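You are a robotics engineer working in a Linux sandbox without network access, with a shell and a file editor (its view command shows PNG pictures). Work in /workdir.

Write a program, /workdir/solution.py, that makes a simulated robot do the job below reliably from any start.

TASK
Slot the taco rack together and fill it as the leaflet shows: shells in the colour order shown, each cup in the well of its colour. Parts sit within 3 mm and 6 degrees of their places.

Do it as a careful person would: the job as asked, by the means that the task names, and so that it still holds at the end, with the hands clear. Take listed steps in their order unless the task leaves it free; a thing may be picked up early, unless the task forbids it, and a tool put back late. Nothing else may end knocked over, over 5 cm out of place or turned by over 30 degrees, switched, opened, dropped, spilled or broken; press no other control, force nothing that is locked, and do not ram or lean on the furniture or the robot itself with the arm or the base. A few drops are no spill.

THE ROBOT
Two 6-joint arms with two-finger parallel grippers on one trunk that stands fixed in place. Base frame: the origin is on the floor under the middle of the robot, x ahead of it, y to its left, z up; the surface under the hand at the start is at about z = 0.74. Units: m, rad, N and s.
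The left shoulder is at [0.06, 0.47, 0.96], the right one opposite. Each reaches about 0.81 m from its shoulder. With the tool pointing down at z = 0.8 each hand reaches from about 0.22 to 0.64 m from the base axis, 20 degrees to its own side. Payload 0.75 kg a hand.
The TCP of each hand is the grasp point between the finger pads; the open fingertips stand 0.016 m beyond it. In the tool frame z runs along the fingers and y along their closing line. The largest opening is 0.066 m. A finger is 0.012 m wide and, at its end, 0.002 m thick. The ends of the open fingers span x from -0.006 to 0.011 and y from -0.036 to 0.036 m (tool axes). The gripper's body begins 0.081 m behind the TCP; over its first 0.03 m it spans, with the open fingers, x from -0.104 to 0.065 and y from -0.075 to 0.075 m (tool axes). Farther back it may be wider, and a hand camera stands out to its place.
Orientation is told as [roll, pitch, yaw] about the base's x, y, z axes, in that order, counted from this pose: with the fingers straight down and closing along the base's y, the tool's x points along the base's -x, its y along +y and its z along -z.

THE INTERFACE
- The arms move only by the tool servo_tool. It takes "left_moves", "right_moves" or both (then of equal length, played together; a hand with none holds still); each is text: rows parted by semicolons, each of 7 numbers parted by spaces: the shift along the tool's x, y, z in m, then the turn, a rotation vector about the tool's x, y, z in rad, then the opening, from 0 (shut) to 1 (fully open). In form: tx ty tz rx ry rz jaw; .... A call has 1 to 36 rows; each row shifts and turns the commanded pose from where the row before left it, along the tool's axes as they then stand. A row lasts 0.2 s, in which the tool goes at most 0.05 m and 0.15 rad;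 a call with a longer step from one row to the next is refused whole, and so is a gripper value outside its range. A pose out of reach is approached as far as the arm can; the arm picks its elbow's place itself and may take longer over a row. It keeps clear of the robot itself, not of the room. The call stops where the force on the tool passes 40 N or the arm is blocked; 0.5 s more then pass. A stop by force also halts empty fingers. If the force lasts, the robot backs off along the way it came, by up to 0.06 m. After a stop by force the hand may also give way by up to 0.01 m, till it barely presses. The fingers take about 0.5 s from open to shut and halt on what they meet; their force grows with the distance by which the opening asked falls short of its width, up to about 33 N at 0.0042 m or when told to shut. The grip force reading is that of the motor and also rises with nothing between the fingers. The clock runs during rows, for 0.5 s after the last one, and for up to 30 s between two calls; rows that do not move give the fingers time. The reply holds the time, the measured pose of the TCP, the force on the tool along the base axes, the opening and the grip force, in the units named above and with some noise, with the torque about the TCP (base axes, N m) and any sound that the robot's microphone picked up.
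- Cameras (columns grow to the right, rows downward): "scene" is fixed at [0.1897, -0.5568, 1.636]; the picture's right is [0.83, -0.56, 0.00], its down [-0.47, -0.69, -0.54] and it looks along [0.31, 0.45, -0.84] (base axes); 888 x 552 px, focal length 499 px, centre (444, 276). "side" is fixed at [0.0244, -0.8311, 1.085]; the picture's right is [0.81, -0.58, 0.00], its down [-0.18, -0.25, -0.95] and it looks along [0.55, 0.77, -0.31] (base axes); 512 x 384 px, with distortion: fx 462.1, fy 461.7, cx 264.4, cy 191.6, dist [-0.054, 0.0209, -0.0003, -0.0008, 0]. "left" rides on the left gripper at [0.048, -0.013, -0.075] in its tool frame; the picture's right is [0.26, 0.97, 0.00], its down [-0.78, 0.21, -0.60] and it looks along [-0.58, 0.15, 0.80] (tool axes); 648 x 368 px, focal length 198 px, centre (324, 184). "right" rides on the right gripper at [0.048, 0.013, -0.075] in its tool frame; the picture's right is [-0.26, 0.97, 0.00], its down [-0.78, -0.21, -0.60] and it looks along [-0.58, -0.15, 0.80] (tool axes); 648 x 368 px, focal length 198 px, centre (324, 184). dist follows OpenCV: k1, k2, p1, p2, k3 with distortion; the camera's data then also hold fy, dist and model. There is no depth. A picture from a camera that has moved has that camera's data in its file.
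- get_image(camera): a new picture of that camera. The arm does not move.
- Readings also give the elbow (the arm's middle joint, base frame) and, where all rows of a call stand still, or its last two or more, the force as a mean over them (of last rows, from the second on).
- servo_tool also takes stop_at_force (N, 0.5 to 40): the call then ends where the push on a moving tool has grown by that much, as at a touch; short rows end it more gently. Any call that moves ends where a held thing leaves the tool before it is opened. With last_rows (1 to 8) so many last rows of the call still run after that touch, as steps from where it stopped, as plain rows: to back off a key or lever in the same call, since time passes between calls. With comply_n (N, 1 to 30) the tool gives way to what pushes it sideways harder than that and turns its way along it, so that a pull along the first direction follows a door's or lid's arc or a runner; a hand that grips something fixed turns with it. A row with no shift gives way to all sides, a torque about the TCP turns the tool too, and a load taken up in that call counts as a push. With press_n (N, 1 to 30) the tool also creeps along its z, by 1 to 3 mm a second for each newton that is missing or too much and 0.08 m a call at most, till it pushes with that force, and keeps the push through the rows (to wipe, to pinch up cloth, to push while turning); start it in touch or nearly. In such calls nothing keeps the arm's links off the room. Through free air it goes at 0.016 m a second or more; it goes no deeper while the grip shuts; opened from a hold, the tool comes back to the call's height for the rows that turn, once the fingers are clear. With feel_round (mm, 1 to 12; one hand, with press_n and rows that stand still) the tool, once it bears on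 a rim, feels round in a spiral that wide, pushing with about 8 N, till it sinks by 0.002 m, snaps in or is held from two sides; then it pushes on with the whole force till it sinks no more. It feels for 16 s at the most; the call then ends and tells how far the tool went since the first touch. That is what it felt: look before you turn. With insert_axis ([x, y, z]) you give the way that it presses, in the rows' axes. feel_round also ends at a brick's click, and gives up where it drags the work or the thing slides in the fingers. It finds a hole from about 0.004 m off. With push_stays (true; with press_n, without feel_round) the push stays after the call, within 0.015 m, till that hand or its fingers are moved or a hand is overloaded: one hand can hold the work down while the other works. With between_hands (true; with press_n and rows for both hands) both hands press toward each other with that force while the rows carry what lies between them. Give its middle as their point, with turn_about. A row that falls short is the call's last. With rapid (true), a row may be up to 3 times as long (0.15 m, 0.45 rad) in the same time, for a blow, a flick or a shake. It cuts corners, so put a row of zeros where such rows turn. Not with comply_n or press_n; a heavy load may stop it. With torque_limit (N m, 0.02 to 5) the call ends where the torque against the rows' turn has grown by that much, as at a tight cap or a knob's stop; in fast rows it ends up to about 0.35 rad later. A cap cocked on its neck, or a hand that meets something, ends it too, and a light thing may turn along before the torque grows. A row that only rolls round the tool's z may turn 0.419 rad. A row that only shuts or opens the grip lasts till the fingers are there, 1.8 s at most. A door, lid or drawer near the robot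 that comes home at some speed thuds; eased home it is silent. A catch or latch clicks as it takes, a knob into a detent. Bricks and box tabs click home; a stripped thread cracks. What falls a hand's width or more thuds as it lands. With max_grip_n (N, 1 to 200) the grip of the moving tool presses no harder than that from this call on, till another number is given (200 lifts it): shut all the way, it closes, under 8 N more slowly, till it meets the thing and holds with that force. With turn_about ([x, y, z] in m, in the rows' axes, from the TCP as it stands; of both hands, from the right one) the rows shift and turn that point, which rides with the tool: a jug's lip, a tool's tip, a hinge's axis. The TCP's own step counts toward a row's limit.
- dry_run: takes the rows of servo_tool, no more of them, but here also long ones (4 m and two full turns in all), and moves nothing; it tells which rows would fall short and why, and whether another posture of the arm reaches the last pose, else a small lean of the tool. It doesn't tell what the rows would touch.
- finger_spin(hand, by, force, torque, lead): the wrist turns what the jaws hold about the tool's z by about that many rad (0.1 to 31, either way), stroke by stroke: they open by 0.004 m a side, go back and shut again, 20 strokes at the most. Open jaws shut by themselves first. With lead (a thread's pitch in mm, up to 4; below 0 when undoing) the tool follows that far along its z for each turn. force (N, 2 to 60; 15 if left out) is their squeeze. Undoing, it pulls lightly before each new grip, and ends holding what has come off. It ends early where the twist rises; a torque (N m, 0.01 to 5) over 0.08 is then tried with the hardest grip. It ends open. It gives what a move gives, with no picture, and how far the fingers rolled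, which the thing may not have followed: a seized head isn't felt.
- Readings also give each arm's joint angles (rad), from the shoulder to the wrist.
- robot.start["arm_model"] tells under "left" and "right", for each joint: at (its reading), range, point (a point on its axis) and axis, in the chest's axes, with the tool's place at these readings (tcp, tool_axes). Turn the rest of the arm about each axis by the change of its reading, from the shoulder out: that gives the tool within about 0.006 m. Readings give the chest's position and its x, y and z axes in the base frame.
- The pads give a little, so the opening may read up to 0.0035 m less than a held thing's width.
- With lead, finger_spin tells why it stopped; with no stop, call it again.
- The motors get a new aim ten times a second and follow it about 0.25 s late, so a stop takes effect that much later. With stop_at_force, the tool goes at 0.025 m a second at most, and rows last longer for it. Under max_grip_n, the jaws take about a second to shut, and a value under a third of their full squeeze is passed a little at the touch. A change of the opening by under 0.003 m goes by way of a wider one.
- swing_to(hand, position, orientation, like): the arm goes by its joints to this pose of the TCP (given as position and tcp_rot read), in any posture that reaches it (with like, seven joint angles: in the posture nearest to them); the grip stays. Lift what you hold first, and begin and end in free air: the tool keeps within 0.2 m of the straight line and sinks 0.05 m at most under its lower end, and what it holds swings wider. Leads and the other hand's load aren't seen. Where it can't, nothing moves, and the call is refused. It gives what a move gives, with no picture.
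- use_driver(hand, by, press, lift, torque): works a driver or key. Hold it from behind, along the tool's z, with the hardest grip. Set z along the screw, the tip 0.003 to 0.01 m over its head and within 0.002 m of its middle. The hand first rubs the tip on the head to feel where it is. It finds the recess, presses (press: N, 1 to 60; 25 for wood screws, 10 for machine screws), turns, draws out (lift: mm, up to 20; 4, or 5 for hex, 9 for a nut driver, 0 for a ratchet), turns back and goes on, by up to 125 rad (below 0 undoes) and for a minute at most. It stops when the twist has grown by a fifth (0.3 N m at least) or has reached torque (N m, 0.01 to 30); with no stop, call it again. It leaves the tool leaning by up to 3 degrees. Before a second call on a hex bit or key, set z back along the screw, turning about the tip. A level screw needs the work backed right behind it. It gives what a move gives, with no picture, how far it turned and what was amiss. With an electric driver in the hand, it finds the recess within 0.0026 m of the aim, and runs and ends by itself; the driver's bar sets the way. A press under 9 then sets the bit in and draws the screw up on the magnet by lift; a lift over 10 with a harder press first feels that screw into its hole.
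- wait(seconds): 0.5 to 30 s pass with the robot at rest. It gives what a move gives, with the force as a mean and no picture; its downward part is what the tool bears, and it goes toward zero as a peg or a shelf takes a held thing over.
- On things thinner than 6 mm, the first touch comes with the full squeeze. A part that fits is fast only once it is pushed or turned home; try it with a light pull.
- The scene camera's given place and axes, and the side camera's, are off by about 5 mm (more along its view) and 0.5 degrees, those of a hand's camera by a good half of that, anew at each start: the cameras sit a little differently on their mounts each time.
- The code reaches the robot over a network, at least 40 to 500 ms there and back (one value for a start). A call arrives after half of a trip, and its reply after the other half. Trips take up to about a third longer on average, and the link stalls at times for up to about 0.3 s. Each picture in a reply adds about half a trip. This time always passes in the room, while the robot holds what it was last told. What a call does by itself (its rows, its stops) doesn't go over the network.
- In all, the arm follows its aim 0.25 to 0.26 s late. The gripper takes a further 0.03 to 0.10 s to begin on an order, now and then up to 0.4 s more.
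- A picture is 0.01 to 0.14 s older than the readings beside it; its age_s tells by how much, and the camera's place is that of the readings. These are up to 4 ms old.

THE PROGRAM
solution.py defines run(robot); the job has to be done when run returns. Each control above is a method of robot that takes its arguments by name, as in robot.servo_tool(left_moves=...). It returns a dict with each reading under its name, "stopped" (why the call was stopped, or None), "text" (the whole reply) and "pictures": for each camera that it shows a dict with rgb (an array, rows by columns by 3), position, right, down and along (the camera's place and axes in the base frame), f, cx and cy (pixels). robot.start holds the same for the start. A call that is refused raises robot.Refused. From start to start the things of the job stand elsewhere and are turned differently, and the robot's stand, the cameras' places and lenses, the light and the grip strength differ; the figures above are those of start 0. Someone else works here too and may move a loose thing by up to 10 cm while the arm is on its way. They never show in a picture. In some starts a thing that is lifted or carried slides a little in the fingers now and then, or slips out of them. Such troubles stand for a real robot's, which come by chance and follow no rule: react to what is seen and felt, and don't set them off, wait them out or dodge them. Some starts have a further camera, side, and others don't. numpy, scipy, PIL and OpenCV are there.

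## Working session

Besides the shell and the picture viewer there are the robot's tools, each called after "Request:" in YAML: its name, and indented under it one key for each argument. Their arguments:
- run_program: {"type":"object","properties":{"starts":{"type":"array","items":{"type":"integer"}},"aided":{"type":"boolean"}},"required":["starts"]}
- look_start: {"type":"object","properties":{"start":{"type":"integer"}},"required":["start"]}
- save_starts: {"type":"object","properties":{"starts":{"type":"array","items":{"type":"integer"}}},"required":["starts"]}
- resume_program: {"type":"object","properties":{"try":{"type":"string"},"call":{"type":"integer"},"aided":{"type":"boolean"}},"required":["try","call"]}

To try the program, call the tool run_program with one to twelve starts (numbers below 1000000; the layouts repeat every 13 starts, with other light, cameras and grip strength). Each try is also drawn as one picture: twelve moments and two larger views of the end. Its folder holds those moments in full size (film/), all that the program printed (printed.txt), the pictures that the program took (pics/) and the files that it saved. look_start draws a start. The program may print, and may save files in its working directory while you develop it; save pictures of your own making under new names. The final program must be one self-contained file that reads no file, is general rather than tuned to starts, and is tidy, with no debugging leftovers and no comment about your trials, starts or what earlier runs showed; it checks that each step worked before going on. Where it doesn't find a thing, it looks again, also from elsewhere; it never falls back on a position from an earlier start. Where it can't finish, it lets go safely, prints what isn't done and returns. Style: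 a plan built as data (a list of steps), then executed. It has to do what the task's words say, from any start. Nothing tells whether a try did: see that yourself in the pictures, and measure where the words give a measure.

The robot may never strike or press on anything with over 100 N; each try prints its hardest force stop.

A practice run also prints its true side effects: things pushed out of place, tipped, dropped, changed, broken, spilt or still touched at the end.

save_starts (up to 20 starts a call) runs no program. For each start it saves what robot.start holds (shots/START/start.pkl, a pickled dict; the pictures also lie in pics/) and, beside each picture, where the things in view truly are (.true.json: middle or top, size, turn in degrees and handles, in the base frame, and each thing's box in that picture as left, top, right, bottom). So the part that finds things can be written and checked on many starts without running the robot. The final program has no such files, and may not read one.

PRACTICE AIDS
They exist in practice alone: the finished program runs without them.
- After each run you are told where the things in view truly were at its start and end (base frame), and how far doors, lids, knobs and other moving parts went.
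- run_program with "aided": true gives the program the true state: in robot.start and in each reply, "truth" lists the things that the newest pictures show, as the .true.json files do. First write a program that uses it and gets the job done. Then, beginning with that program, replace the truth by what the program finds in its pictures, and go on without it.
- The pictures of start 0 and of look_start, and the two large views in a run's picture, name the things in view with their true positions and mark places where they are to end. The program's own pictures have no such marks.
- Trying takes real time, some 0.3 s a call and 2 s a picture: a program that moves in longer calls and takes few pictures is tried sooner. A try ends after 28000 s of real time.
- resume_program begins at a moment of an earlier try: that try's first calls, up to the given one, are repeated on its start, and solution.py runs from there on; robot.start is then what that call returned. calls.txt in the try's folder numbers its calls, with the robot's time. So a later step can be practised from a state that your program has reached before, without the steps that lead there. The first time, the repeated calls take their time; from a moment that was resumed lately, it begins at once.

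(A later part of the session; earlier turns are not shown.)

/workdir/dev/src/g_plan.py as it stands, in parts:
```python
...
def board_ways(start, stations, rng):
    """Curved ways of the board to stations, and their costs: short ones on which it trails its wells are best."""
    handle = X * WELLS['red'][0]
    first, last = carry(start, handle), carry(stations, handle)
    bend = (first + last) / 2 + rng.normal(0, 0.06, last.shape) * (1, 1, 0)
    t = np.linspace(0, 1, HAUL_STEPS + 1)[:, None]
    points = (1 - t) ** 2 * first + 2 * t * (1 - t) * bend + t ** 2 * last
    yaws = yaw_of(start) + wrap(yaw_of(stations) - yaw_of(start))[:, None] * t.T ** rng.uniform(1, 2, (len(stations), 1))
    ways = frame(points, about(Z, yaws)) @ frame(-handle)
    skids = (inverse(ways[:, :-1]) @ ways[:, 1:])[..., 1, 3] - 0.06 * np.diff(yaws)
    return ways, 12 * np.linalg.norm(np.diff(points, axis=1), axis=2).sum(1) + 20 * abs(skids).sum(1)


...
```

```bash
cd /workdir; sed -i 's/first, last = carry(start, handle), carry(stations, handle)/first, last = carry(start, handle), carry(stations, [handle])/' dev/src/g_plan.py; python dev/tp.py 0 1 2 3 4 5 6 7 8 9 10 11 12
```

```text
0 cost 29.0 effort 12.6 [0.34 0.04] -90 right 0.05 14 ['red cup'] 5.1s
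1 cost 29.7 effort 6.2 [0.39 0.04] -20 right 0.04 14 ['red cup'] 4.1s
2 cost 36.7 effort 11.3 [ 0.34 -0.01] -111 right 0.04 14 ['red cup', 'green cup'] 7.3s
3 cost 41.2 effort 19.3 [ 0.34 -0.01] -99 right 0.04 14 ['red cup', 'green cup'] 5.0s
4 cost 36.9 effort 7.2 [0.39 0.04] 5 left 0.04 14 ['yellow shell', 'red cup', 'green cup'] 3.8s
5 cost 28.4 effort 9.8 [ 0.39 -0.01] -7 right 0.04 11 ['red cup'] 3.4s
6 cost 34.6 effort 15.3 [0.39 0.07] 1 right 0.04 10 ['green cup'] 3.9s
7 stay [16.77]
8 cost 25.7 effort 10.0 [ 0.39 -0.01] -18 right 0.04 14 ['red cup'] 3.0s
9 cost 26.2 effort 11.7 [0.39 0.09] -42 right 0.04 14 ['red cup'] 3.8s
10 cost 24.1 effort 3.5 [ 0.39 -0.01] -2 right 0.04 6 ['red cup'] 3.7s
11 cost 31.5 effort 8.8 [0.39 0.07] -30 right 0.04 14 ['purple shell', 'green cup'] 9.1s
12 cost 30.3 effort 5.5 [ 0.39 -0.03] 4 right 0.04 11 ['red cup', 'green cup'] 6.0s
```

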